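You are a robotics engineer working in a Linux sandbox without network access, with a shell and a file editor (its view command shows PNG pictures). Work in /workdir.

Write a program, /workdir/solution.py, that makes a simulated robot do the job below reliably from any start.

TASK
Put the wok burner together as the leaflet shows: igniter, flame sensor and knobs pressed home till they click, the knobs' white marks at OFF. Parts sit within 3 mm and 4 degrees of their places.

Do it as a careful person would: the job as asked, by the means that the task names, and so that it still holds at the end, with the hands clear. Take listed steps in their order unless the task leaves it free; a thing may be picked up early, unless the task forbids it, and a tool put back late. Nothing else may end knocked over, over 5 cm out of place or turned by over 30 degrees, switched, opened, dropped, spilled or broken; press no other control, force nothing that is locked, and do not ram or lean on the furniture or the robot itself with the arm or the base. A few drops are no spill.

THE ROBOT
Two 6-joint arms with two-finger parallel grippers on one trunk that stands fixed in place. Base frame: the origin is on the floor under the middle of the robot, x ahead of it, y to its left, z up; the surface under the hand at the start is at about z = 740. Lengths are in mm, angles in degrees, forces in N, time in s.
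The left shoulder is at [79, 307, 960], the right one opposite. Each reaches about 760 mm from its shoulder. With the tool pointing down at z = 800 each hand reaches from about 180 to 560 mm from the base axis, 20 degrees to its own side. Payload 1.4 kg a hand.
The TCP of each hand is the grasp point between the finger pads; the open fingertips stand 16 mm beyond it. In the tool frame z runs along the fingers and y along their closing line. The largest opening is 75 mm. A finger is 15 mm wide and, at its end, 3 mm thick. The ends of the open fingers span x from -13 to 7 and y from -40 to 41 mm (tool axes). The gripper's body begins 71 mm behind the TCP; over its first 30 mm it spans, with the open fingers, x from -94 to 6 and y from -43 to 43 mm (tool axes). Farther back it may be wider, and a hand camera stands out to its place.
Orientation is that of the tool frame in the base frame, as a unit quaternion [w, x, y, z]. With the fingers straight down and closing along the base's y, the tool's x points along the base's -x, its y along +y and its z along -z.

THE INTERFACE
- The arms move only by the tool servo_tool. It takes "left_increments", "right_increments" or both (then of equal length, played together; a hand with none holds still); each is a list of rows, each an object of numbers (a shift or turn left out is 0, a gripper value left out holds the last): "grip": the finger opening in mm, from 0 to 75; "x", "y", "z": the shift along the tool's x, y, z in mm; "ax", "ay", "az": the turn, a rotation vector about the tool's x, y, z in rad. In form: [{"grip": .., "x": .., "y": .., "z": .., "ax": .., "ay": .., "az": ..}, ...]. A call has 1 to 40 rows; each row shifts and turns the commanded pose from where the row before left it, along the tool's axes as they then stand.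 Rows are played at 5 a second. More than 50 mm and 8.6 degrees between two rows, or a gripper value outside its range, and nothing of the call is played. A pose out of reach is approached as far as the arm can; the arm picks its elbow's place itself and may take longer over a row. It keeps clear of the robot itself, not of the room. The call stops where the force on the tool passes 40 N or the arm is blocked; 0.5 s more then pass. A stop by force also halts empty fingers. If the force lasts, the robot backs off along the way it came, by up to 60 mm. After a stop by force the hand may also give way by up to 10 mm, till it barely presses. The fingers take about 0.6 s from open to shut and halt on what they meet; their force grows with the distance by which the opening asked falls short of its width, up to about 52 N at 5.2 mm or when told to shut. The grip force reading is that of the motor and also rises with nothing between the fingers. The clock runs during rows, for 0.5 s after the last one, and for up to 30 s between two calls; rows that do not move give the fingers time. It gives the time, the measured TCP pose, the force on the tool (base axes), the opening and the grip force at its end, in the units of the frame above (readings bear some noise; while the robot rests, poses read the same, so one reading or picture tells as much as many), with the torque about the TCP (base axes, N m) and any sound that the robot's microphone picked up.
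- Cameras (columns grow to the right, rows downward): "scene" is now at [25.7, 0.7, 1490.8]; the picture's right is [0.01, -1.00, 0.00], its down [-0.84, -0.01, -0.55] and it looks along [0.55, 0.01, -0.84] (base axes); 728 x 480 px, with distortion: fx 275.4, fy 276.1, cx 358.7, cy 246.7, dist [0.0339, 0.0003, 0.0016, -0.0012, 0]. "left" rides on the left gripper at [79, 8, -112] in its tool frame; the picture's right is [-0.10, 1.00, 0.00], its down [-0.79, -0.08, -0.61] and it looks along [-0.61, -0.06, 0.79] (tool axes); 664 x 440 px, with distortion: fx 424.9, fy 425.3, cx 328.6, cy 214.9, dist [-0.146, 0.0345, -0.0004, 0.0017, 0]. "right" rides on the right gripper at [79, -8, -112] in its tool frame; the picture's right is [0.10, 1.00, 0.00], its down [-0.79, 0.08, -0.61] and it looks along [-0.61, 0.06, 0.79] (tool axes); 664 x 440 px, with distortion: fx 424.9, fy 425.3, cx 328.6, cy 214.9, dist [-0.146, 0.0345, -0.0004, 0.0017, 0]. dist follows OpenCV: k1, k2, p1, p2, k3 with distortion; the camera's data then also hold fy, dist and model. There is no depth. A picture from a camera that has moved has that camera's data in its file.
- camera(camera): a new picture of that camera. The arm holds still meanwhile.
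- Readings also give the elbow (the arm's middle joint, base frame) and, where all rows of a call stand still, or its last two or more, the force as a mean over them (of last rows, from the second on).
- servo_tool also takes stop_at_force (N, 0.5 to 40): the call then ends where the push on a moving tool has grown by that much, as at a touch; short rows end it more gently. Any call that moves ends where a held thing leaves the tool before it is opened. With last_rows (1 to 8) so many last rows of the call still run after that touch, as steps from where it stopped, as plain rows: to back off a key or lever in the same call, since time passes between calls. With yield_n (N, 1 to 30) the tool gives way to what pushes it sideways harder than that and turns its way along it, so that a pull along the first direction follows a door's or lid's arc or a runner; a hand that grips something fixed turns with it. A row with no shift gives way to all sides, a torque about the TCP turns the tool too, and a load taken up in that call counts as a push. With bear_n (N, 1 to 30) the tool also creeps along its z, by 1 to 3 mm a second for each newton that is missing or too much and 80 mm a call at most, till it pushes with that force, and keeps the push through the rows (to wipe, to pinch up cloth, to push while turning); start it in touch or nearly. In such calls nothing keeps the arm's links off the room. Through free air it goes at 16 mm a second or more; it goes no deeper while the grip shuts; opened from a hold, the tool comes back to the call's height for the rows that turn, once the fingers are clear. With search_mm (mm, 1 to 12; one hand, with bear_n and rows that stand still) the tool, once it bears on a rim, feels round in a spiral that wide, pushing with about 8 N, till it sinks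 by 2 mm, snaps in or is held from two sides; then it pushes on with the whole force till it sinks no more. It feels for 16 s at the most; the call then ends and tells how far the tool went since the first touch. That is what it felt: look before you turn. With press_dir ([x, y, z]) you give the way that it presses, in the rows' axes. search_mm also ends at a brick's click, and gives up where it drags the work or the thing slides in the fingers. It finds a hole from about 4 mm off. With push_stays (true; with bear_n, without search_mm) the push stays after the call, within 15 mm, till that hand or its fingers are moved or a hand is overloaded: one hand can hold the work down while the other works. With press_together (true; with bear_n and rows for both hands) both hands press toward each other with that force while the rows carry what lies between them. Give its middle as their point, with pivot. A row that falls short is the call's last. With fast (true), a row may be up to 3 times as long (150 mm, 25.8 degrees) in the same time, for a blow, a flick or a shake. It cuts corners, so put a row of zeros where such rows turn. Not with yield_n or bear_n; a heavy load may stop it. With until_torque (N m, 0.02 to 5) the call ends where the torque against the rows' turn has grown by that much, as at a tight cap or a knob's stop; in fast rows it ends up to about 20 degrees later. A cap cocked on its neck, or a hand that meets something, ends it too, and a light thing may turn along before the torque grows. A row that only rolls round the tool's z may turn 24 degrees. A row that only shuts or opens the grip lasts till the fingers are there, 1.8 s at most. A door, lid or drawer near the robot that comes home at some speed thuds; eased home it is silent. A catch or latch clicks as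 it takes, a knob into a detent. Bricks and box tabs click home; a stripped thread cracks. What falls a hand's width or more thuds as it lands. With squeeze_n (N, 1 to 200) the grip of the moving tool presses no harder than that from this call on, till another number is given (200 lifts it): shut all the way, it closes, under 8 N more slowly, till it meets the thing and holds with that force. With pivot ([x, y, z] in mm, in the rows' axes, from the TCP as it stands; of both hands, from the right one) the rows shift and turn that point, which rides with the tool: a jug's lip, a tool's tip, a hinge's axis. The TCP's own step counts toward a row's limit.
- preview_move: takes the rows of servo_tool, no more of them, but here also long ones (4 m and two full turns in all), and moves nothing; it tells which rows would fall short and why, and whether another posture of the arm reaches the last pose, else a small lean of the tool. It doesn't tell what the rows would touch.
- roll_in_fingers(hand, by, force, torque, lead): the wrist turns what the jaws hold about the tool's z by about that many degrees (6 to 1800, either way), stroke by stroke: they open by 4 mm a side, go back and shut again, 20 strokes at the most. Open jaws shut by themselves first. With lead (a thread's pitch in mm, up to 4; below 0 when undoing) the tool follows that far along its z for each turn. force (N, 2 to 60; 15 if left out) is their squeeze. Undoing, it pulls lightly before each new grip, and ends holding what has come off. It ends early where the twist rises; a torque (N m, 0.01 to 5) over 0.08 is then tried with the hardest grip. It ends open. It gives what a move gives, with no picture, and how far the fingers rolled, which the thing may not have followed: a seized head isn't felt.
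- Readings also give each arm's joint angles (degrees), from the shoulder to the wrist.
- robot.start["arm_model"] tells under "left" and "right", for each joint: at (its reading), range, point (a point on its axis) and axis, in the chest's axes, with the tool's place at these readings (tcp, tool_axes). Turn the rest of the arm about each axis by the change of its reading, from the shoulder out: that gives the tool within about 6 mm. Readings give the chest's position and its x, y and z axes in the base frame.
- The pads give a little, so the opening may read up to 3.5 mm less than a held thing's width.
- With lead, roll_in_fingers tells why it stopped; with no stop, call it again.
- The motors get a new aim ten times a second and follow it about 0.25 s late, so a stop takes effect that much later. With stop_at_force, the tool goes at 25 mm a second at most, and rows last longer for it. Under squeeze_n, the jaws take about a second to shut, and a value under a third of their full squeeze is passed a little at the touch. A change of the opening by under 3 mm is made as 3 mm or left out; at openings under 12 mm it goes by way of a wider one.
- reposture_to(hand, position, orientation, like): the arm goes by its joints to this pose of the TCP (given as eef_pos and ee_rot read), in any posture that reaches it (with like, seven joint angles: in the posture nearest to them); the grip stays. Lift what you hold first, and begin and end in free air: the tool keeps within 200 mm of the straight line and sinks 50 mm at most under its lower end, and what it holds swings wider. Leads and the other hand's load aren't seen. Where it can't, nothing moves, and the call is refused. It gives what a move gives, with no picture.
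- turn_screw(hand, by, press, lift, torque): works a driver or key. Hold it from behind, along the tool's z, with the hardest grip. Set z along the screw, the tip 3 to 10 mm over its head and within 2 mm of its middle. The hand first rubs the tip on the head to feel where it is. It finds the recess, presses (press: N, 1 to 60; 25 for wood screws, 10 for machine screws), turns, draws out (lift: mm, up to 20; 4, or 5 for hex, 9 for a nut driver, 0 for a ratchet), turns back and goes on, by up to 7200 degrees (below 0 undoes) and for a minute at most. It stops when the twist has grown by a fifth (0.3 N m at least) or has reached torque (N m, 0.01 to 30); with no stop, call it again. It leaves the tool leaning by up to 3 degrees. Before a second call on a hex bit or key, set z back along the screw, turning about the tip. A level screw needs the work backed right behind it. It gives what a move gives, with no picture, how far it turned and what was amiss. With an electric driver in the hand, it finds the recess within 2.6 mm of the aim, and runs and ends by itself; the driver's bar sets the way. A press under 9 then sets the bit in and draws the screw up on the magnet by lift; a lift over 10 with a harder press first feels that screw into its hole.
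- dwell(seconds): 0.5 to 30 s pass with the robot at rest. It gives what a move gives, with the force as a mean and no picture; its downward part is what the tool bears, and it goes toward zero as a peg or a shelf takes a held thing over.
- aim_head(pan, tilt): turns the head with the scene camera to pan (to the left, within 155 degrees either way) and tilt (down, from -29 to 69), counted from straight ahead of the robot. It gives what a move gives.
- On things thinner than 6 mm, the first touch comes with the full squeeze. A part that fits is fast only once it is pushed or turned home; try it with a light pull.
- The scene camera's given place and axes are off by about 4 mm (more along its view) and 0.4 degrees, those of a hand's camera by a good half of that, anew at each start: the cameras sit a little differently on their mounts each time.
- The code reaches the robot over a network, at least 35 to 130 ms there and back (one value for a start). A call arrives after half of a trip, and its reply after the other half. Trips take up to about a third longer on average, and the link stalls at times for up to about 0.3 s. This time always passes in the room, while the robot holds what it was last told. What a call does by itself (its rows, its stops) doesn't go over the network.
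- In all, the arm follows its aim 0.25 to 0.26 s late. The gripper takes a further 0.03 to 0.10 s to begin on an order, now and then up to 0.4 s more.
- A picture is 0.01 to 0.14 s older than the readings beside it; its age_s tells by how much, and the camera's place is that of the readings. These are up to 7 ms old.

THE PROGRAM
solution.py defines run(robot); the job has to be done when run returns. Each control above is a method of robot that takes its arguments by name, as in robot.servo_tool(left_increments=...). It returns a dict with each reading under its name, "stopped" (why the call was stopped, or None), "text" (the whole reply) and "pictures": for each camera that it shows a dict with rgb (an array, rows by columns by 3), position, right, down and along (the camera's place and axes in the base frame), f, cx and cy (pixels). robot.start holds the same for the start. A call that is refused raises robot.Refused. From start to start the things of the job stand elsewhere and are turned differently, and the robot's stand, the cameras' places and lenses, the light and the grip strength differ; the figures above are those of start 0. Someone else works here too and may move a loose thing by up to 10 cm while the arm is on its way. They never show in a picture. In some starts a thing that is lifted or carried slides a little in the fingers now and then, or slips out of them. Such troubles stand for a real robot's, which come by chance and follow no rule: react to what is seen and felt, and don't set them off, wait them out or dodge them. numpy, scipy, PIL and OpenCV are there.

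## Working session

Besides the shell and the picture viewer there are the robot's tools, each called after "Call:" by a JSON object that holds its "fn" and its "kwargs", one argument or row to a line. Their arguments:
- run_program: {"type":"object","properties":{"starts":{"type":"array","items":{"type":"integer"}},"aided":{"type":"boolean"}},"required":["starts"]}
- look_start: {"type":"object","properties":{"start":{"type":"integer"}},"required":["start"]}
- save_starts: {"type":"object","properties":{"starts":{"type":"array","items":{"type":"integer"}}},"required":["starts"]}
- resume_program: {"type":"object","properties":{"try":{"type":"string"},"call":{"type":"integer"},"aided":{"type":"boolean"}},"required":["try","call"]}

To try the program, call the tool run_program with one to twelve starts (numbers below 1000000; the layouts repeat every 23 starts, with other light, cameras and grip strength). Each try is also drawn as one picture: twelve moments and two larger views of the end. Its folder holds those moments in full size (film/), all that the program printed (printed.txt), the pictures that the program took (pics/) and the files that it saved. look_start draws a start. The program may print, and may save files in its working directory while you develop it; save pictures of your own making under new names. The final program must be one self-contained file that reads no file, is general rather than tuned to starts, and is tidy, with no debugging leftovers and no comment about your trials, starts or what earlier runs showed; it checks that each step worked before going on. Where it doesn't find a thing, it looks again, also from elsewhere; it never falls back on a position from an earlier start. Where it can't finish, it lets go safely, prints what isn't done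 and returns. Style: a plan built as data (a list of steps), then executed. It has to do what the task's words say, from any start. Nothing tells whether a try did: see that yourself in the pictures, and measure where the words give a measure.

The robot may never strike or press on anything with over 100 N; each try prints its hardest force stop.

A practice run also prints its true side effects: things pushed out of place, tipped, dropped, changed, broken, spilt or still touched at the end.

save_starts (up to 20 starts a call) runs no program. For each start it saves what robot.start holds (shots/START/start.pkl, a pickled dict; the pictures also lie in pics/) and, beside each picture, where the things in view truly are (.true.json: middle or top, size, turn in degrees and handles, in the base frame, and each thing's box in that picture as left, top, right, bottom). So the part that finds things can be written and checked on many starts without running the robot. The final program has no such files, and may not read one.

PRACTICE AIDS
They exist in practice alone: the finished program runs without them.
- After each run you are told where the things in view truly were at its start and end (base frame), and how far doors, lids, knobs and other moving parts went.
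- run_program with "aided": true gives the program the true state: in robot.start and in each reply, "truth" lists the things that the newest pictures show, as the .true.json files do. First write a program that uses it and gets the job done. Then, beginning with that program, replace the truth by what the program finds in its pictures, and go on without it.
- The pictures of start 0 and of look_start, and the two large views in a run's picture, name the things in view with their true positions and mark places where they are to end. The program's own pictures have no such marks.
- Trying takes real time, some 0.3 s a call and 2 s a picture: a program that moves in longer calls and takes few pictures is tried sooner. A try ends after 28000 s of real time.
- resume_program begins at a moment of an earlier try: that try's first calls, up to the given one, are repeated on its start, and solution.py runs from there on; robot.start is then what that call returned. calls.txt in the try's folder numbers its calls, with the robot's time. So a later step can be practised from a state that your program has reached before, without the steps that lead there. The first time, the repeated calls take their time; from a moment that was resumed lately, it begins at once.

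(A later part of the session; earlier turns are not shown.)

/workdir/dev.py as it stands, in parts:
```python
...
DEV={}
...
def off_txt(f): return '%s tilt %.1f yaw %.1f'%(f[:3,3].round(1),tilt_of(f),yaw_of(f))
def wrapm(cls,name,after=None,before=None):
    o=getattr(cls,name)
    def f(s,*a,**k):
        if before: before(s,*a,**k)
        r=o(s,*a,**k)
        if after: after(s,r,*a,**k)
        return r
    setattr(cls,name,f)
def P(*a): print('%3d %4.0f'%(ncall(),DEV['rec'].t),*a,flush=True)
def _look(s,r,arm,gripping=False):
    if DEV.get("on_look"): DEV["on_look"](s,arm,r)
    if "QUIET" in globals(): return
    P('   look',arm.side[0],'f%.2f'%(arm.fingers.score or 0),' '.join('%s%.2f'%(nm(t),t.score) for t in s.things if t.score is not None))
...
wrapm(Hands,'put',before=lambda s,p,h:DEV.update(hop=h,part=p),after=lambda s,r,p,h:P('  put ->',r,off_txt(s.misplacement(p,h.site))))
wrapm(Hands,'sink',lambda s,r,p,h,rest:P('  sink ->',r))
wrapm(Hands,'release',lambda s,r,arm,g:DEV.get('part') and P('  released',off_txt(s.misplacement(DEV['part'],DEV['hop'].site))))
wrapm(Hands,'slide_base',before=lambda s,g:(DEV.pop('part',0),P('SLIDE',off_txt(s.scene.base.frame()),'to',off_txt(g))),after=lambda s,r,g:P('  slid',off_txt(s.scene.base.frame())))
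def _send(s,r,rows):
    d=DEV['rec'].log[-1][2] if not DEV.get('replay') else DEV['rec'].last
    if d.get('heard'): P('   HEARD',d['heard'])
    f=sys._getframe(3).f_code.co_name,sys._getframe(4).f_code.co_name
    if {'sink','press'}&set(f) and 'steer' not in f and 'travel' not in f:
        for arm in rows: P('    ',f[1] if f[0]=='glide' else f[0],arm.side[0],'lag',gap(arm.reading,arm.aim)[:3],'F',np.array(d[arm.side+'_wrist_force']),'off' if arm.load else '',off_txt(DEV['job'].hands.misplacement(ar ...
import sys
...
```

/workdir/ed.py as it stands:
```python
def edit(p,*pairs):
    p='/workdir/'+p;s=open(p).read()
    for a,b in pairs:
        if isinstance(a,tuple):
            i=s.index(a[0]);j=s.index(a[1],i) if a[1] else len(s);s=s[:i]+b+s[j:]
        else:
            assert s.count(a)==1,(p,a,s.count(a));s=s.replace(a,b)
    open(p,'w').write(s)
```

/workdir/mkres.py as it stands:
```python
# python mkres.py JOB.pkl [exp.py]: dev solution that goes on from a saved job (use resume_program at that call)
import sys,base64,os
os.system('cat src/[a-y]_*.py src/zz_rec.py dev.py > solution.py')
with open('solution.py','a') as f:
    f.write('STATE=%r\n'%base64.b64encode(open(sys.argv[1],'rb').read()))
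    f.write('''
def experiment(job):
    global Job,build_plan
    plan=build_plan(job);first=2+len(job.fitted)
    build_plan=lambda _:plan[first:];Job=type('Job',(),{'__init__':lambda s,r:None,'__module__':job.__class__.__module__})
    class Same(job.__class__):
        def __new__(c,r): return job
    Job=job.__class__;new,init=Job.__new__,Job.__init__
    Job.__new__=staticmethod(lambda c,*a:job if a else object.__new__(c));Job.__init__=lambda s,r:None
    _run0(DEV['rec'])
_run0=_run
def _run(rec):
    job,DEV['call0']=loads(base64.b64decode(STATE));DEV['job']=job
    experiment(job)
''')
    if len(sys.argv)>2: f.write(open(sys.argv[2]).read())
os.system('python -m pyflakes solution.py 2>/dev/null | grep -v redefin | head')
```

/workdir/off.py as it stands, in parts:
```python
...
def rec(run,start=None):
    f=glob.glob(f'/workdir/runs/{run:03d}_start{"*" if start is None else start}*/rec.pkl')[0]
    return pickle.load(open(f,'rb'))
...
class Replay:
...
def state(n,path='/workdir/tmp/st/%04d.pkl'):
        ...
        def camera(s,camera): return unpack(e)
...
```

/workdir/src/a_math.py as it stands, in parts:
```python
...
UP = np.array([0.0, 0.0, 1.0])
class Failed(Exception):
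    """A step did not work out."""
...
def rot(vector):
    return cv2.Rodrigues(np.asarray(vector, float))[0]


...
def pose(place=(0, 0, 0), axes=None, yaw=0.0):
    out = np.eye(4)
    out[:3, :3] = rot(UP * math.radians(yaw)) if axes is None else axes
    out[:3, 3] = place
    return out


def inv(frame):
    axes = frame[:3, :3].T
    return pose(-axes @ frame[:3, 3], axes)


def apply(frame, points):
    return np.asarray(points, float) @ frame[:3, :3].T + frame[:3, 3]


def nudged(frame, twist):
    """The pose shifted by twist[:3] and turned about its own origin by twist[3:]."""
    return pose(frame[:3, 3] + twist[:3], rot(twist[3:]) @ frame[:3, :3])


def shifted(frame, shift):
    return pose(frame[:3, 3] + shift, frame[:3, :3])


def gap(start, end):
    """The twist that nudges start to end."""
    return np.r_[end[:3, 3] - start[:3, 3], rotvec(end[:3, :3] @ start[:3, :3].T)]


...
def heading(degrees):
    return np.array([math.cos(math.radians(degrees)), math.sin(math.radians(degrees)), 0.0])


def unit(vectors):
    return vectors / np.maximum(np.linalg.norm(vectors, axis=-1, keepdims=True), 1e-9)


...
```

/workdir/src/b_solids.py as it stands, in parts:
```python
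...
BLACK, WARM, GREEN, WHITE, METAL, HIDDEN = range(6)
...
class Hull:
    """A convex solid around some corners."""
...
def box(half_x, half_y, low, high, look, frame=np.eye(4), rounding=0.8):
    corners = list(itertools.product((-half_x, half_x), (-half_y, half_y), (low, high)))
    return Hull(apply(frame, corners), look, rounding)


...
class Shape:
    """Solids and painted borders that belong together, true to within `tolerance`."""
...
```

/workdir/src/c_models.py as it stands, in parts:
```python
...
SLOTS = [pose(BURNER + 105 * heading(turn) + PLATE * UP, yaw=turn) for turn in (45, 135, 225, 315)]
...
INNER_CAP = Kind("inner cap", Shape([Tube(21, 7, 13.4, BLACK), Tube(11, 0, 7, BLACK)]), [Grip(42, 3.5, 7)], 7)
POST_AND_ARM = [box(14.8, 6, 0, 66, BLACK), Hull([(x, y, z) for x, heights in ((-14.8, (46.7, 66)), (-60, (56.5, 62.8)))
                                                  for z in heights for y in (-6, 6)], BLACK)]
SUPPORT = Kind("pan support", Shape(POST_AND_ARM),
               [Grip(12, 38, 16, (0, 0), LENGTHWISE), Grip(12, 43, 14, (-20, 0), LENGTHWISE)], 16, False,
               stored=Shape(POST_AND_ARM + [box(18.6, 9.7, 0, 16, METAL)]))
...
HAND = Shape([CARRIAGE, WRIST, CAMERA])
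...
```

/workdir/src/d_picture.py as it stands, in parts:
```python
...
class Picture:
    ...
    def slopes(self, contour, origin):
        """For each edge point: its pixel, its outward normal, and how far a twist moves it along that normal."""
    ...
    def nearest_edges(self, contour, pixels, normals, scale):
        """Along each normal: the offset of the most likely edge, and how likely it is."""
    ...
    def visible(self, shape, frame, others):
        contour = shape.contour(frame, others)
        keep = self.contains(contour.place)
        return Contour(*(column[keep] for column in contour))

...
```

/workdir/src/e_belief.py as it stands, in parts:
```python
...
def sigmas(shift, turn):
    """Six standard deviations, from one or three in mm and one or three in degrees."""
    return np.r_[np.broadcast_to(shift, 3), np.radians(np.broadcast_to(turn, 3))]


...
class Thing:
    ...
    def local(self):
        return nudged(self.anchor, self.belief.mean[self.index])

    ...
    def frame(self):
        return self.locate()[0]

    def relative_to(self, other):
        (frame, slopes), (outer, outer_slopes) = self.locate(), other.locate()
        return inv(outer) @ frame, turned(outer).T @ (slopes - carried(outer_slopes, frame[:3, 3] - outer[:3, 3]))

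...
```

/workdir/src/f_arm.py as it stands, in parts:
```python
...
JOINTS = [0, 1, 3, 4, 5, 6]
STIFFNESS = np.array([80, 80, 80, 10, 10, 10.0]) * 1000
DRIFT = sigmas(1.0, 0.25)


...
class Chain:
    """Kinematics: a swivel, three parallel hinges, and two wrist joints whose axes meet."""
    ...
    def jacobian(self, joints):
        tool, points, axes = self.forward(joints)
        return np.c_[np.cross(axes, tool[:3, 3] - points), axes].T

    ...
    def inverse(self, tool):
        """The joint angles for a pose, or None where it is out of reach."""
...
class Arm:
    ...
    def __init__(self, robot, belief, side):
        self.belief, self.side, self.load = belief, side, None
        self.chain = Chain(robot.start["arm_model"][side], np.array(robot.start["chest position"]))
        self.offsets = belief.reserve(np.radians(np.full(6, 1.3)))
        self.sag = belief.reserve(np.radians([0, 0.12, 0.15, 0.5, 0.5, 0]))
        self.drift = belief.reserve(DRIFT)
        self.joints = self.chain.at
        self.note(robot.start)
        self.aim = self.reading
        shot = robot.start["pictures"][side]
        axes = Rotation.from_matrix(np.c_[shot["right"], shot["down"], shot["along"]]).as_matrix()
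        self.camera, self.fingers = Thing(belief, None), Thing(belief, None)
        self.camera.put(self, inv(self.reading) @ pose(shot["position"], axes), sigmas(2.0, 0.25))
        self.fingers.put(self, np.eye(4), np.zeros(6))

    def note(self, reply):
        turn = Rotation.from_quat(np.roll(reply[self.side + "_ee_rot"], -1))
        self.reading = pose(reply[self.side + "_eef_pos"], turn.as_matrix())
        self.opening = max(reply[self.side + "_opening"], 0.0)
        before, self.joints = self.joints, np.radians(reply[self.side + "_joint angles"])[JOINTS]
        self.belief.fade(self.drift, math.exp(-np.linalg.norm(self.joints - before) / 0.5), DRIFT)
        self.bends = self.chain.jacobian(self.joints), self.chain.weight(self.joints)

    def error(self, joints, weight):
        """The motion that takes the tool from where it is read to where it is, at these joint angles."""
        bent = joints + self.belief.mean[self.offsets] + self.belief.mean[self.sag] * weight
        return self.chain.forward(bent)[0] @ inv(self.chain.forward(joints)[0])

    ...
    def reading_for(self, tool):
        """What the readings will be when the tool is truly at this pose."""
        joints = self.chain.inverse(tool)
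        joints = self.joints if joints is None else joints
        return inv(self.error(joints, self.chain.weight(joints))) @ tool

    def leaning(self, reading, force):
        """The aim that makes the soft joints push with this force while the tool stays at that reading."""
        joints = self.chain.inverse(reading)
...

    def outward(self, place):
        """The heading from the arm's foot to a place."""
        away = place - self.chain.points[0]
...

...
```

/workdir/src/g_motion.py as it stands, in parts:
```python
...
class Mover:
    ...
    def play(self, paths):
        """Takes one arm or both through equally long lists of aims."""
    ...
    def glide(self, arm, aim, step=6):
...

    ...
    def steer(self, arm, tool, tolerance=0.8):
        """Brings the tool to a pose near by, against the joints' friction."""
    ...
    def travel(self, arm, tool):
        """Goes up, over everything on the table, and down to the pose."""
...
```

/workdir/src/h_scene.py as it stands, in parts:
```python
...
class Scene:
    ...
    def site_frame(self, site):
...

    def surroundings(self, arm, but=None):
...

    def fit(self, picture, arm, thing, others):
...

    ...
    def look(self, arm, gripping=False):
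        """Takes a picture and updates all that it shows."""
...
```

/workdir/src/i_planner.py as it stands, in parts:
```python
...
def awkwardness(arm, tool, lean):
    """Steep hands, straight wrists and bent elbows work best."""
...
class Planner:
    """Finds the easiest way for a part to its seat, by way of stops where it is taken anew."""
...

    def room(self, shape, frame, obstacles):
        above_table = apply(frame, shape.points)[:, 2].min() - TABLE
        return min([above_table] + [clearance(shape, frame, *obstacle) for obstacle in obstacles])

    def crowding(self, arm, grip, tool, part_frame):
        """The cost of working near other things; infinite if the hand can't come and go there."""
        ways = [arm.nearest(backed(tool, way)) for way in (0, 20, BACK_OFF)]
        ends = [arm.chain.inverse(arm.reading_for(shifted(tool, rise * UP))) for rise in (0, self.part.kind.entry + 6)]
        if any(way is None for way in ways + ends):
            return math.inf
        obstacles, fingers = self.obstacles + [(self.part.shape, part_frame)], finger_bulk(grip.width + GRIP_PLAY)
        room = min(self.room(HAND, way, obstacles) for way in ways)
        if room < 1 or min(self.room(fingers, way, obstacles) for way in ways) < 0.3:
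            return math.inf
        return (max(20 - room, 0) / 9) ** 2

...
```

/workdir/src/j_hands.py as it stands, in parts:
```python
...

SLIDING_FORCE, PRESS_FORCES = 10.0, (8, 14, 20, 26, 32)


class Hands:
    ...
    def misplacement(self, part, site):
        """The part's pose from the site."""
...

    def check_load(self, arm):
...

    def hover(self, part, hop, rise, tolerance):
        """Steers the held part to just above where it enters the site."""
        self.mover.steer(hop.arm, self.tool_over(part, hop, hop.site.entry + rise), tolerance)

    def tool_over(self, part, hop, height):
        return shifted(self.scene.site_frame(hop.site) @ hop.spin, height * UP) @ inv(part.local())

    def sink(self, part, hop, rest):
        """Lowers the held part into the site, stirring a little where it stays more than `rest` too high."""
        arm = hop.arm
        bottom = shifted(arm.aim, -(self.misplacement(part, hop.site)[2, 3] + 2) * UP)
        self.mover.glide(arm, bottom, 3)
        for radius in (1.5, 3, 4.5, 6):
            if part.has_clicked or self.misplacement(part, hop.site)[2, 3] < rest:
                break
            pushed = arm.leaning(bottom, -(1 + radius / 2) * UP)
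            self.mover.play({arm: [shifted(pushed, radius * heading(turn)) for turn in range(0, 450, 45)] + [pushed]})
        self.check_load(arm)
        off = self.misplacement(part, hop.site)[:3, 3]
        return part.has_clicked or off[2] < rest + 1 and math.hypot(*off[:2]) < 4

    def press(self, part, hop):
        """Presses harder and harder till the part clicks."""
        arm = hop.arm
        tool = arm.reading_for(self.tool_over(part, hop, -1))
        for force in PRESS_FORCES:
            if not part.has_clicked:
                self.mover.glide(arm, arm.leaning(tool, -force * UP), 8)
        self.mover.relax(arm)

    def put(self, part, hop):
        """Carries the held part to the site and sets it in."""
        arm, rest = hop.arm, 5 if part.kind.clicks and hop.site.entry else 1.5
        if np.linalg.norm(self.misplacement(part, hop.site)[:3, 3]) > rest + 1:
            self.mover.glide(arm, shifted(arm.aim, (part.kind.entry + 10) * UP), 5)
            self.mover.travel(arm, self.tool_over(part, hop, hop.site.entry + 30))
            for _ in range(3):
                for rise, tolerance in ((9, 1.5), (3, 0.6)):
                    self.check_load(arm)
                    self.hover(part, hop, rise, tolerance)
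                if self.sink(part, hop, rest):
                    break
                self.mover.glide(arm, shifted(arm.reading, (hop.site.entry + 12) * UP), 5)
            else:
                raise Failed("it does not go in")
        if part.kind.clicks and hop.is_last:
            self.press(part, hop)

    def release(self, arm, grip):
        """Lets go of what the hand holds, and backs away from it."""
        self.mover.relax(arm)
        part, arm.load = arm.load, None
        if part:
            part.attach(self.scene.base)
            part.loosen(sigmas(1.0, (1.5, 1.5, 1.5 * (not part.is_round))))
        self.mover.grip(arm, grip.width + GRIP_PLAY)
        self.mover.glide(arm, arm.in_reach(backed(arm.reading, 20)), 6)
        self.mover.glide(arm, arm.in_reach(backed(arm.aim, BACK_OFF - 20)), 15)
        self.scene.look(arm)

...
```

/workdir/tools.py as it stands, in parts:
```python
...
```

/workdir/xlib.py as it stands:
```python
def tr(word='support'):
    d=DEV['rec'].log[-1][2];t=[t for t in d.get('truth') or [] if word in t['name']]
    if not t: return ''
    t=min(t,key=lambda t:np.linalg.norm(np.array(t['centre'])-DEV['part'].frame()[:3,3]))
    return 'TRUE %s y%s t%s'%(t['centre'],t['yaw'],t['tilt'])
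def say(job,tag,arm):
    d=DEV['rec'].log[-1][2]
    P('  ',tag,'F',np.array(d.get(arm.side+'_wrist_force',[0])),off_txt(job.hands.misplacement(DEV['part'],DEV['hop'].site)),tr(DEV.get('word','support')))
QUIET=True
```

View /workdir/tmp/a.png

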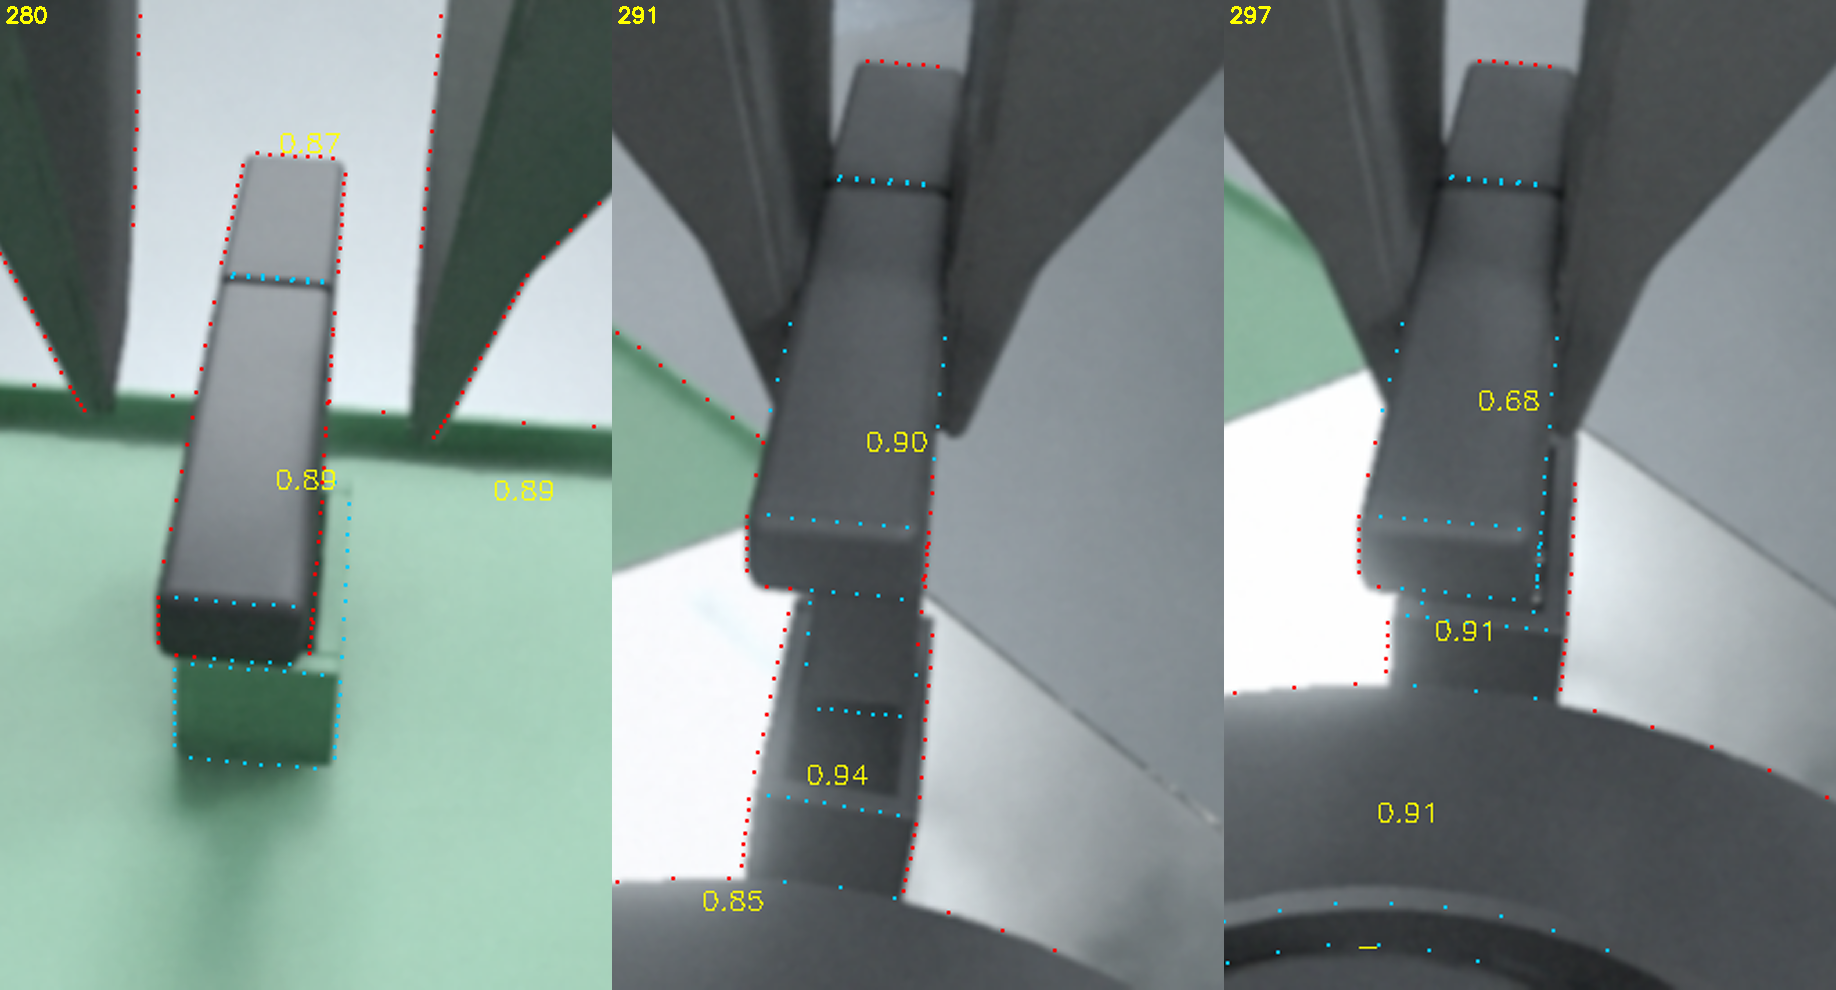

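```bash
cd /workdir && cat > t8.py <<'E'
import off
from off import *
from scipy.optimize import least_squares
def mk(p,r):
    hw,top0,top1,bot1,bot0,end,hl=p
    return Shape([box(hl,hw,0,66,BLACK,rounding=r),Hull([(x,y,z) for x,hs in ((-hl,(bot0,top0)),(end,(bot1,top1))) for z in hs for y in (-hw,hw)],BLACK,r)])
data=[]
for n in (278,280,283,287,291,297,299,303,309,322,342,355,370):
    sc,arm,gr=state(n);pic=sc.look(arm,gr)
    for t in sc.things:
        if t.kind is SUPPORT and (t.score or 0)>.6:
            fr=t.relative_to(arm.camera)[0]
            site=inv(arm.camera.frame())@sc.base.frame()@SLOTS[1] if n in (297,309,322,342,355,370) else None
            oth=sc.surroundings(arm,t)
            if t.shape is SUPPORT.stored: oth=oth+[(Shape(t.shape.solids[-1:]),fr)]
            data.append((n,pic,fr,oth,site))
print(len(data))
def test(p,r):
    sh=mk(p,r);ev=0;offs=[];res=[]
    for n,pic,fr,oth,site in data:
        f=pic.fit(sh,fr,np.diag(sigmas(3,2)**2),oth,fr,2);c=pic.visible(sh,f.frame,oth)
        px,nr,sl=pic.slopes(c,f.frame[:3,3]);o,w=pic.nearest_edges(c,px,nr,1.3);res.append((w*o*o).sum()/w.sum());ev+=f.evidence
        if site is not None: offs.append((inv(site)@f.frame)[:3,3])
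    print(p,r,'ev %.0f rms %.3f'%(ev,np.mean(res)**.5),np.mean(offs,0),np.std(offs,0))
p0=[6,66,62.8,56.5,46.7,-60,14.8]
test(p0,.8);test(p0,.3);test(p0,1.4)
for k,d in ((0,.15),(1,-.5),(2,-.7),(2,.7),(3,-.7),(3,.7),(5,-1),(6,.3)):
    p=list(p0);p[k]+=d;test(p,.8)
E
python t8.py
```

```text
16
[6, 66, 62.8, 56.5, 46.7, -60, 14.8] 0.8 ev 896 rms 0.460 [-3.07  0.11  1.02] [0.15 0.11 0.19]
[6, 66, 62.8, 56.5, 46.7, -60, 14.8] 0.3 ev 895 rms 0.452 [-2.46  0.03  0.61] [0.25 0.15 0.23]
[6, 66, 62.8, 56.5, 46.7, -60, 14.8] 1.4 ev 896 rms 0.499 [-2.17  0.22  0.95] [0.79 0.16 0.21]
[6.15, 66, 62.8, 56.5, 46.7, -60, 14.8] 0.8 ev 865 rms 0.518 [-2.59  0.42  0.86] [0.94 0.25 0.26]
[6, 65.5, 62.8, 56.5, 46.7, -60, 14.8] 0.8 ev 891 rms 0.460 [-2.14  0.16  0.62] [0.23 0.15 0.19]
[6, 66, 62.099999999999994, 56.5, 46.7, -60, 14.8] 0.8 ev 901 rms 0.474 [-2.99  0.1   1.04] [0.31 0.1  0.23]
[6, 66, 63.5, 56.5, 46.7, -60, 14.8] 0.8 ev 895 rms 0.474 [-2.45  0.2   0.87] [0.23 0.13 0.22]
[6, 66, 62.8, 55.8, 46.7, -60, 14.8] 0.8 ev 913 rms 0.416 [-2.08  0.15  0.61] [0.24 0.14 0.2 ]
[6, 66, 62.8, 57.2, 46.7, -60, 14.8] 0.8 ev 870 rms 0.524 [-3.42  0.05  1.2 ] [0.54 0.13 0.23]
[6, 66, 62.8, 56.5, 46.7, -61, 14.8] 0.8 ev 909 rms 0.480 [-1.36  0.16  0.39] [0.31 0.13 0.13]
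[6, 66, 62.8, 56.5, 46.7, -60, 15.100000000000001] 0.8 ev 873 rms 0.502 [-3.53  0.05  1.09] [0.27 0.15 0.18]
```

```bash
cd /workdir && sed -i '/^p0=/,$d' t8.py && cat >> t8.py <<'E'
for p,r in (([6,66,62.8,55.8,46,-60,14.8],.5),([6,66,62.5,55.5,46,-60,14.8],.5),([6,66,63,55,46,-60,14.8],.8),([6,65.6,62.6,55.4,46,-60,14.8],.8),([6,65.6,62.6,55.4,46,-60,14.8],.5),([6,65.6,62.6,55.6,46,-60.3,14.7],.6),([6,66,62.6,55.6,46,-60.3,14.6],.6),([5.9,65.6,62.6,55.6,46,-60.3,14.7],.6),([6,66,62,55,46,-60,15],.6)): test(p,r)
E
python t8.py
```

```text
16
[6, 66, 62.8, 55.8, 46, -60, 14.8] 0.5 ev 912 rms 0.438 [-1.66  0.15  0.34] [0.26 0.13 0.21]
[6, 66, 62.5, 55.5, 46, -60, 14.8] 0.5 ev 906 rms 0.441 [-1.51  0.09  0.27] [0.32 0.09 0.29]
[6, 66, 63, 55, 46, -60, 14.8] 0.8 ev 869 rms 0.520 [-2.26  0.12  0.72] [0.79 0.15 0.38]
[6, 65.6, 62.6, 55.4, 46, -60, 14.8] 0.8 ev 891 rms 0.484 [-1.01  0.21  0.13] [0.27 0.16 0.27]
[6, 65.6, 62.6, 55.4, 46, -60, 14.8] 0.5 ev 883 rms 0.513 [-1.1   0.18  0.07] [0.58 0.15 0.3 ]
[6, 65.6, 62.6, 55.6, 46, -60.3, 14.7] 0.6 ev 880 rms 0.482 [-1.46  0.06  0.38] [0.65 0.14 0.33]
[6, 66, 62.6, 55.6, 46, -60.3, 14.6] 0.6 ev 897 rms 0.451 [-2.09  0.08  0.71] [0.83 0.14 0.38]
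[5.9, 65.6, 62.6, 55.6, 46, -60.3, 14.7] 0.6 ev 887 rms 0.479 [-2.31 -0.07  0.68] [0.44 0.13 0.27]
[6, 66, 62, 55, 46, -60, 15] 0.6 ev 868 rms 0.505 [-3.09 -0.01  0.88] [1.05 0.14 0.44]
```

```bash
cd /workdir && cat > t9.py <<'E'
import off,sys,numpy as np
from off import *
for run,start in ((16,1),(16,30)):
  s,log=off.rec(run,start)[:2]
  for side in ('right','left'):
    ch=Chain(s['arm_model'][side],np.array(s['chest position']))
    J=[];prev=None
    for i,(n,k,e) in enumerate(log):
        if n!='servo_tool' or side+'_increments' not in k: continue
        T=pose(e[side+'_eef_pos'],Rotation.from_quat(np.roll(e[side+'_ee_rot'],-1)).as_matrix());q=ch.inverse(T)
        if q is None: q=np.radians(e[side+'_joint angles'])[JOINTS]
        t=min(e['truth'],key=lambda t:np.linalg.norm(t['centre']-T[:3,3]))
        held=e[side+'_grasp_force']>20 and np.linalg.norm(t['centre']-T[:3,3])<50 and 'base' not in t['name']
        free=t['foot_top_z'][0]>(826 if 'support' in t['name'] and abs(t['centre'][1])<150 else 761 if 'support' in t['name'] else 823 if 'pin' in t['name'] or 'sensor' in t['name'] else 0)
        J.append((q,T,np.array(t['centre']) if held and free else None))
    groups=[];cur=[]
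    for i,(q,T,c) in enumerate(J):
        if c is None: continue
        if cur and (np.linalg.norm(T[:3,3]-J[cur[0]][1][:3,3])>25 or i-cur[-1]>8): groups.append(cur);cur=[]
        cur.append(i)
    groups=[g for g in groups+[cur] if len(g)>2]
    for B in (0.08,.12,.16,.22,.3):
        B=np.radians(B);sl=np.zeros(6);S=[]
        for i,(q,T,c) in enumerate(J):
            if i: sl=(sl-(q-J[i-1][0])).clip(-B,B)
            S.append(sl)
        A=[];b=[]
        for g in groups:
            loc=np.mean([apply(inv(J[i][1]),J[i][2]) for i in g],0)
            r=np.array([J[i][2]-apply(J[i][1],loc) for i in g]);M=np.array([ch.jacobian(J[i][0])[:3]*S[i] for i in g])
            A.append((M-M.mean(0)).reshape(-1,6));b.append((r-r.mean(0)).ravel())
        A=np.vstack(A)[:,:5];b=np.concatenate(b);x=np.linalg.lstsq(A,b,rcond=None)[0]
        print(run,start,side,len(b)//3,'B %.2f'%np.degrees(B),x,'rms %.2f -> %.2f'%(b.std(),(b-A@x).std()))
E
python t9.py
```

```text
16 1 right 151 B 0.08 [ 1.33 -0.02  0.14  0.39  0.51] rms 0.70 -> 0.59
16 1 right 151 B 0.12 [ 0.92 -0.02  0.1   0.27  0.12] rms 0.70 -> 0.60
16 1 right 151 B 0.16 [ 0.69 -0.02  0.09  0.22 -0.08] rms 0.70 -> 0.61
16 1 right 151 B 0.22 [ 0.53 -0.01  0.08  0.19 -0.16] rms 0.70 -> 0.61
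16 1 right 151 B 0.30 [ 0.44 -0.01  0.07  0.16 -0.13] rms 0.70 -> 0.62
16 1 left 44 B 0.08 [1.38 0.46 0.24 0.08 2.  ] rms 0.59 -> 0.46
16 1 left 44 B 0.12 [1.09 0.38 0.21 0.12 1.21] rms 0.59 -> 0.45
16 1 left 44 B 0.16 [0.94 0.32 0.17 0.11 0.65] rms 0.59 -> 0.45
16 1 left 44 B 0.22 [0.81 0.25 0.1  0.02 0.28] rms 0.59 -> 0.46
16 1 left 44 B 0.30 [ 0.58  0.2   0.08  0.01 -0.03] rms 0.59 -> 0.48
16 30 right 82 B 0.08 [ 1.21  0.27 -0.02  0.23  0.28] rms 0.56 -> 0.42
16 30 right 82 B 0.12 [ 0.86  0.17 -0.04  0.14 -0.03] rms 0.56 -> 0.42
16 30 right 82 B 0.16 [ 0.63  0.11 -0.04  0.09 -0.25] rms 0.56 -> 0.43
16 30 right 82 B 0.22 [ 0.41  0.06 -0.02  0.08 -0.44] rms 0.56 -> 0.44
16 30 right 82 B 0.30 [ 0.28  0.03 -0.01  0.09 -0.53] rms 0.56 -> 0.45
16 30 left 38 B 0.08 [1.1  0.45 0.15 0.45 0.69] rms 0.48 -> 0.40
16 30 left 38 B 0.12 [1.14 0.37 0.24 0.42 0.45] rms 0.48 -> 0.38
16 30 left 38 B 0.16 [1.14 0.28 0.22 0.35 0.47] rms 0.48 -> 0.37
16 30 left 38 B 0.22 [1.09 0.2  0.18 0.26 0.49] rms 0.48 -> 0.39
16 30 left 38 B 0.30 [1.11 0.17 0.18 0.22 0.4 ] rms 0.48 -> 0.38
```

```bash
cd /workdir && python - <<'E'
from ed import edit
edit('src/c_models.py',(("POST_AND_ARM = [","SUPPORT = Kind"),'''POST_AND_ARM = [box(14.8, 6, 0, 66, BLACK, rounding=0.6),
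                Hull([(x, y, z) for x, heights in ((-14.8, (46, 65.8)), (-60.3, (55.8, 62.7)))
                      for z in heights for y in (-6, 6)], BLACK, 0.6)]
'''))
edit('src/f_arm.py',("DRIFT = sigmas(1.0, 0.25)\n","DRIFT, SWIVEL_PLAY = sigmas(1.0, 0.25), math.radians(0.11)\n"),
("        self.joints = self.chain.at\n","        self.joints, self.swivel = self.chain.at, 0.0\n"),
("        self.bends = self","""        motor = math.radians(self.outward(apply(self.reading @ inv(self.chain.tool), self.chain.wrist)))
        self.swivel = np.clip(self.swivel, motor - SWIVEL_PLAY, motor + SWIVEL_PLAY)
        self.slack = np.r_[(self.swivel - motor) * self.chain.axes[0, 2], np.zeros(5)]
        self.bends = self"""),
("bent = joints + self.belief.mean[self.offsets]","bent = joints + self.slack + self.belief.mean[self.offsets]"))
edit('src/j_hands.py',
("SLIDING_FORCE, PRESS_FORCES = 10.0, (8, 14, 20, 26, 32)\n","SLIDING_FORCE, RUBBING_FORCE, PRESS_FORCES = 10.0, 3.5, (8, 14, 20, 26, 32)\nDIP = math.radians(4)\n"),
(("    def hover(self","    def press(self"),'''    def tool_over(self, part, hop, height):
        return shifted(self.scene.site_frame(hop.site) @ hop.spin, height * UP) @ inv(part.local())

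    def hover(self, part, hop):
        """Steers the held part to just above where it enters the site."""
        for rise, tolerance in ((9, 1.5), (3, 0.7)):
            self.check_load(hop.arm)
            self.mover.steer(hop.arm, self.tool_over(part, hop, hop.site.entry + rise), tolerance)

    def corners(self, part, hop):
        """The corners of a square foot, each with the hop that dips it into the slot first; the easiest first."""
        planner = Planner(self.scene, part)

        def effort(dipped):
            tool = self.tool_over(part, dipped, hop.site.entry)
            return awkwardness(hop.arm, hop.arm.reading_for(tool), 10) - min(planner.room(HAND, tool), 20) / 5

        corners = [np.array([x, y, 0]) for x in (-1, 1) for y in (-1, 1)]
        dips = [hop._replace(spin=pose(1.5 * UP - corner * (4, 2.5, 0), rot(DIP * np.cross(UP, corner)))) for corner in corners]
        return sorted(zip(corners, dips), key=lambda pair: effort(pair[1]))

    def is_down(self, part, site):
        """Whether the part is as deep in the site as it goes without force."""
        off = self.misplacement(part, site)[:3, 3]
        return off[2] < (5.5 if part.kind.clicks and site.entry else 2.5) and math.hypot(*off[:2]) < 4

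    def sink(self, part, hop, corner):
        """Lowers the held part into the site. On the rim it is rubbed towards the dipped corner, or else the middle."""
        arm, axes = hop.arm, self.scene.site_frame(hop.site)[:3, :3]
        rim = shifted(arm.aim, (hop.site.entry - 2 - self.misplacement(part, hop.site)[2, 3]) * UP)
        bottom = nudged(arm.aim, gap(arm.frame(), self.tool_over(part, hop, -2)))
        if corner is None:
            self.mover.glide(arm, bottom, 3)
            self.check_load(arm)
            if self.is_down(part, hop.site):
                return
            ways = [unit(self.misplacement(part, hop.site)[:3, 3] * (-1, -1, 0))]
        else:
            ways = [corner * (0, 1, 0), corner * (1, 0.3, 0)]
        for way in [0 * UP] + ways:
            self.mover.glide(arm, arm.leaning(rim, RUBBING_FORCE * axes @ way - UP), 4)
        self.mover.glide(arm, bottom, 4)
        if not self.is_down(part, hop.site):
            self.mover.play({arm: [arm.leaning(bottom, 1.5 * heading(turn) - 3 * UP) for turn in range(0, 400, 40)] + [bottom]})
        self.check_load(arm)

'''),
(("    def put(self","    def release(self"),'''    def put(self, part, hop):
        """Carries the held part to the site and sets it in."""
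        arm = hop.arm
        if not self.is_down(part, hop.site):
            self.mover.glide(arm, shifted(arm.aim, (part.kind.entry + 10) * UP), 5)
            self.mover.travel(arm, self.tool_over(part, hop, hop.site.entry + 30))
            entries = self.corners(part, hop)[:2] if part.kind is SUPPORT and hop.site.entry else [(None, hop)] * 2
            for corner, approach in 2 * entries:
                self.hover(part, approach)
                above = arm.aim
                self.sink(part, hop, corner)
                if self.is_down(part, hop.site):
                    break
                self.mover.glide(arm, shifted(above, 10 * UP), 5)
            else:
                raise Failed("it does not go in")
        if part.kind.clicks and hop.is_last:
            self.press(part, hop)

'''))
edit('src/i_planner.py',("    def room(self, shape, frame, obstacles):\n","    def room(self, shape, frame, more=()):\n"),
("for obstacle in obstacles])","for obstacle in [*self.obstacles, *more]])"),
("        obstacles, fingers = self.obstacles + [(self.part.shape, part_frame)], finger_bulk","        part, fingers = [(self.part.shape, part_frame)], finger_bulk"),
("self.room(HAND, way, obstacles)","self.room(HAND, way, part)"),("self.room(fingers, way, obstacles)","self.room(fingers, way, part)"))
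edit('dev.py',("wrapm(Hands,'sink',lambda s,r,p,h,rest:P('  sink ->',r))\n","wrapm(Hands,'sink',before=lambda s,p,h,c:P('  sink',c))\n"),
("if arm.load else arm.reading[:3,3])","if arm.load else arm.reading[:3,3],tr())"),
("def _look(","""def tr():
    t=[t for t in DEV['rec'].log[-1][2].get('truth') or [] if 'base' not in t['name'] and 'tray' not in t['name']]
    if not t or 'part' not in DEV: return ''
    t=min(t,key=lambda t:np.linalg.norm(np.array(t['centre'])-apply(DEV['part'].frame(),DEV['part'].shape.middle)))
    return 'TRUE %s y%d t%d'%(np.array(t['centre'],int),t['yaw'],t['tilt'])
def _look("""),
("P('  released',off_txt(s.misplacement(DEV['part'],DEV['hop'].site)))","P('  released',off_txt(s.misplacement(DEV['part'],DEV['hop'].site)),tr())"),
("    d=DEV['rec'].log[-1][2] if not DEV.get('replay') else DEV['rec'].last\n","    d=DEV['rec'].log[-1][2]\n"))
edit('mkres.py',("    experiment(job)\n","    for a in job.mover.arms:\n        if not hasattr(a,'swivel'): a.swivel=0;a.note(rec.start)\n    experiment(job)\n"))
edit('xlib.py',(("def tr(","def say"),""),("tr(DEV.get('word','support'))","tr()"))
E
echo "test([6,65.8,62.7,55.8,46,-60.3,14.8],.6)" > /tmp/l; sed -i '$d' t8.py; cat /tmp/l >> t8.py; python mkres.py states/r16s1_0274.pkl; python - <<'E'
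import off
s,log=off.rec(16,1)[:2]
print(s['arm_model']['right']['axis'][0], [k for k in log[273][2]])
E
```

```text
[0.0, 0.0, 1.0] ['stopped', 'text', 'taken', 'truth', 'pictures']
```

```bash
cd /workdir && python - <<'E'
from ed import edit
import off
print(off.rec(16,1)[0]['arm_model']['left']['axis'][0])
edit('src/f_arm.py',("np.r_[(self.swivel - motor) * self.chain.axes[0, 2], np.zeros(5)]","np.r_[self.swivel - motor, np.zeros(5)]"))
edit('mkres.py',("a.note(rec.start)","a.slack=np.zeros(6)"))
E
python mkres.py states/r16s1_0274.pkl; python t8.py
```

```text
[0.0, 0.0, -1.0]Traceback (most recent call last):
  File "/workdir/t8.py", line 9, in <module>
    sc,arm,gr=state(n);pic=sc.look(arm,gr)
                           ~~~~~~~^^^^^^^^
  File "/workdir/src/h_scene.py", line 78, in look
    picture.mask(*self.surroundings(arm)[0])
                  ~~~~~~~~~~~~~~~~~^^^^^
  File "/workdir/src/h_scene.py", line 40, in surroundings
    to_camera = inv(arm.camera.frame())
                    ~~~~~~~~~~~~~~~~^^
  File "/workdir/src/e_belief.py", line 79, in frame
    return self.locate()[0]
           ~~~~~~~~~~~^^
  File "/workdir/src/e_belief.py", line 72, in locate
    outer, slopes = self.parent.locate()
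                    ~~~~~~~~~~~~~~~~~~^^
  File "/workdir/src/f_arm.py", line 109, in locate
    return nudged(self.error(self.joints, weight) @ self.reading, self.belief.mean[self.drift]), slopes
                  ~~~~~~~~~~^^^^^^^^^^^^^^^^^^^^^
  File "/workdir/src/f_arm.py", line 102, in error
    bent = joints + self.slack + self.belief.mean[self.offsets] + self.belief.mean[self.sag] * weight
                    ^^^^^^^^^^
AttributeError: 'Arm' object has no attribute 'slack'
```

Call:
{"fn": "resume_program", "kwargs": {
  "try": "016_start1",
  "call": 274,
  "aided": true
}}

```text
start 1: the program ran to its end; ended at 883 s after 255 calls; force stops 1, the hardest at 40 N; side effects: wok base is still touched; picture: runs/019_start1/film.png
truly, at the start (base frame, mm): wok burner base middle [605.0, -4.0, 783.0], turned -93.0 degrees; burner body middle [535.0, 261.0, 762.0], turned -90.0 degrees; outer crown middle [375.0, 260.0, 752.0], turned -90.0 degrees; outer cap ring middle [454.0, 383.0, 750.0], turned -90.0 degrees; inner crown middle [564.0, 396.0, 758.0], turned -90.0 degrees; inner cap middle [339.0, 395.0, 751.0], turned -90.0 degrees; pan support middle [410.0, -248.0, 777.0], turned -90.0 degrees; pan support middle [410.0, -368.0, 777.0], turned -90.0 degrees; pan support middle [485.0, -248.0, 777.0], turned -90.0 degrees; pan support middle [485.0, -368.0, 777.0], turned -90.0 degrees; igniter pin middle [340.0, -245.0, 765.0], turned -90.0 degrees; flame sensor middle [340.0, -345.0, 765.0], turned -90.0 degrees; gas knob middle [561.0, -288.0, 759.0], turned -119.0 degrees; gas knob middle [648.0, -298.0, 755.0], turned -134.0 degrees; burner parts tray middle [445.0, -305.0, 750.0], turned -90.0 degrees; burner parts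 tray middle [449.0, 315.0, 745.0], turned -90.0 degrees
truly, at the end (base frame, mm): wok burner base middle [390.0, 6.0, 783.0], turned -93.0 degrees; burner body middle [421.0, 5.0, 828.0], turned -121.0 degrees; outer crown middle [421.0, 5.0, 834.0], turned -101.0 degrees; outer cap ring middle [421.0, 4.0, 842.0], turned -149.0 degrees; inner crown middle [420.0, 5.0, 840.0], turned -135.0 degrees; inner cap middle [420.0, 5.0, 854.0], turned -150.0 degrees; pan support middle [364.0, 66.0, 843.0], turned 132.0 degrees; pan support middle [481.0, 61.0, 843.0], turned 42.0 degrees; pan support middle [360.0, -51.0, 843.0], turned -138.0 degrees; pan support middle [477.0, -56.0, 843.0], turned -48.0 degrees; igniter pin middle [424.0, 77.0, 831.0], turned -30.0 degrees; flame sensor middle [417.0, -67.0, 831.0], turned -107.0 degrees; gas knob middle [283.0, 66.0, 829.0], turned -94.0 degrees; gas knob middle [278.0, -44.0, 829.0], turned -92.0 degrees; burner parts tray middle [450.0, 315.0, 745.0], turned -90.0 degrees; burner parts tray middle [445.0, -305.0, 750.0], turned -90.0 degrees
.76 base0.82 outwn0.90 burdy0.75 knoob0.80 knoob0.94
493  821    load [ 3.7  0.3 18. ] open 40.9 off [-0.7  0.7  9.6] tilt 0.3 yaw -0.1
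494  823      sink r lag [-0.6 -0.2  3.5] F [ 1.2  1.  -1.4] off [0.2 0.5 8.8] tilt 0.5 yaw -0.1 TRUE [278 -44 838] y-92 t1
495  826      sink r lag [-18.  -18.6  -4.7] F [ 1.9  1.7 -0.5] off [ 1.5 -0.8  8.7] tilt 0.5 yaw -0.1 TRUE [278 -44 838] y-92 t1
496  829      sink r lag [-0.2  1.8  1.5] F [-1.8 -2.4  0.9] off [-0.8  0.8  1.4] tilt 0.2 yaw 0.1 TRUE [278 -43 830] y-92 t1
497  829    look r f0.98 tray0.80 tray0.87 base0.85 outwn0.87 burdy0.67 knoob0.83 knoob0.95
497  829    load [ 3.8  0.2 18. ] open 40.9 off [-0.6  0.5  1.2] tilt 0.1 yaw 0.0
498  832      press r lag [-16.5 -18.  -18.7] F [-3.2 -2.7 12.4] off [0.9 1.1 0.1] tilt 0.4 yaw 0.2 TRUE [278 -43 830] y-91 t0
499  833    HEARD snap
499  833      press r lag [-28.  -30.4 -28.3] F [-1.3 -0.1 16.8] off [ 2.   0.5 -1.2] tilt 0.5 yaw 0.1 TRUE [278 -44 829] y-92 t0
500  836   put -> None [0.8 1.3 0. ] tilt 0.5 yaw -0.1
505  841    look r f0.53 tray0.60 tray0.85 base0.86 igner0.78 panrt0.78 panrt0.89 outwn0.82 outng0.68 burdy0.79 knoob0.91 knoob0.96
505  841   released [-0.2  0.2 -0. ] tilt 0.6 yaw 0.5 TRUE [278 -44 829] y-92 t0
506  847 SLIDE [389.   15.4 740.8] tilt 0.3 yaw -90.8 to [604.6  12.9 739.7] tilt 0.0 yaw -90.8
509  853    look l f0.80 base0.84 igner0.70 panrt0.95 panrt0.48 panrt0.52 panrt0.96 outwn0.89 innap0.48 outng0.76 burdy0.89 knoob0.87 knoob0.77
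512  858    steer err [-1.6  0.1 -0.5 -0.1  0.1 -0.1] lag [-1.6 -2.1 -1.6]
513  858    look l f0.94 base0.86 igner0.76 panrt0.89 panrt0.85 panrt0.93 innap0.91 outng0.82 knoob0.70 knoob0.73
517  863    steer err [ 0.2  0.7 -0.1 -0.1 -0.2 -0. ] lag [ 0.5 -1.1 -0.3]
521  871    look r f0.82 base0.86 flaor0.80 panrt0.54 panrt0.90 panrt0.35 outwn0.80 innap0.49 outng0.73 burdy0.85 knoob0.86 knoob0.90
523  875    steer err [-0.3 -0.8 -0.2 -0.1  0.   0.2] lag [0.7 1.7 1.6]
524  875    look r f0.89 base0.84 flaor0.79 panrt0.82 panrt0.93 innap0.88 knoob0.84 knoob0.96
526  878    steer err [-0.5 -0.3  1.   0.1 -0.1  0.1] lag [0.3 3.  2.9]
Could not put the base back: a move was stopped: stopped in row 3 (left hand): the force on the tool passed its limit at 40 N (the readings are from after the stop); the commanded pose is now the measured one. Not done: put the base back, clear the hands
529  883 END ['igner', 'flaor', 'burdy', 'outwn', 'outng', 'innwn', 'innap', 'panrt', 'panrt', 'panrt', 'panrt', 'knoob', 'knoob']
```

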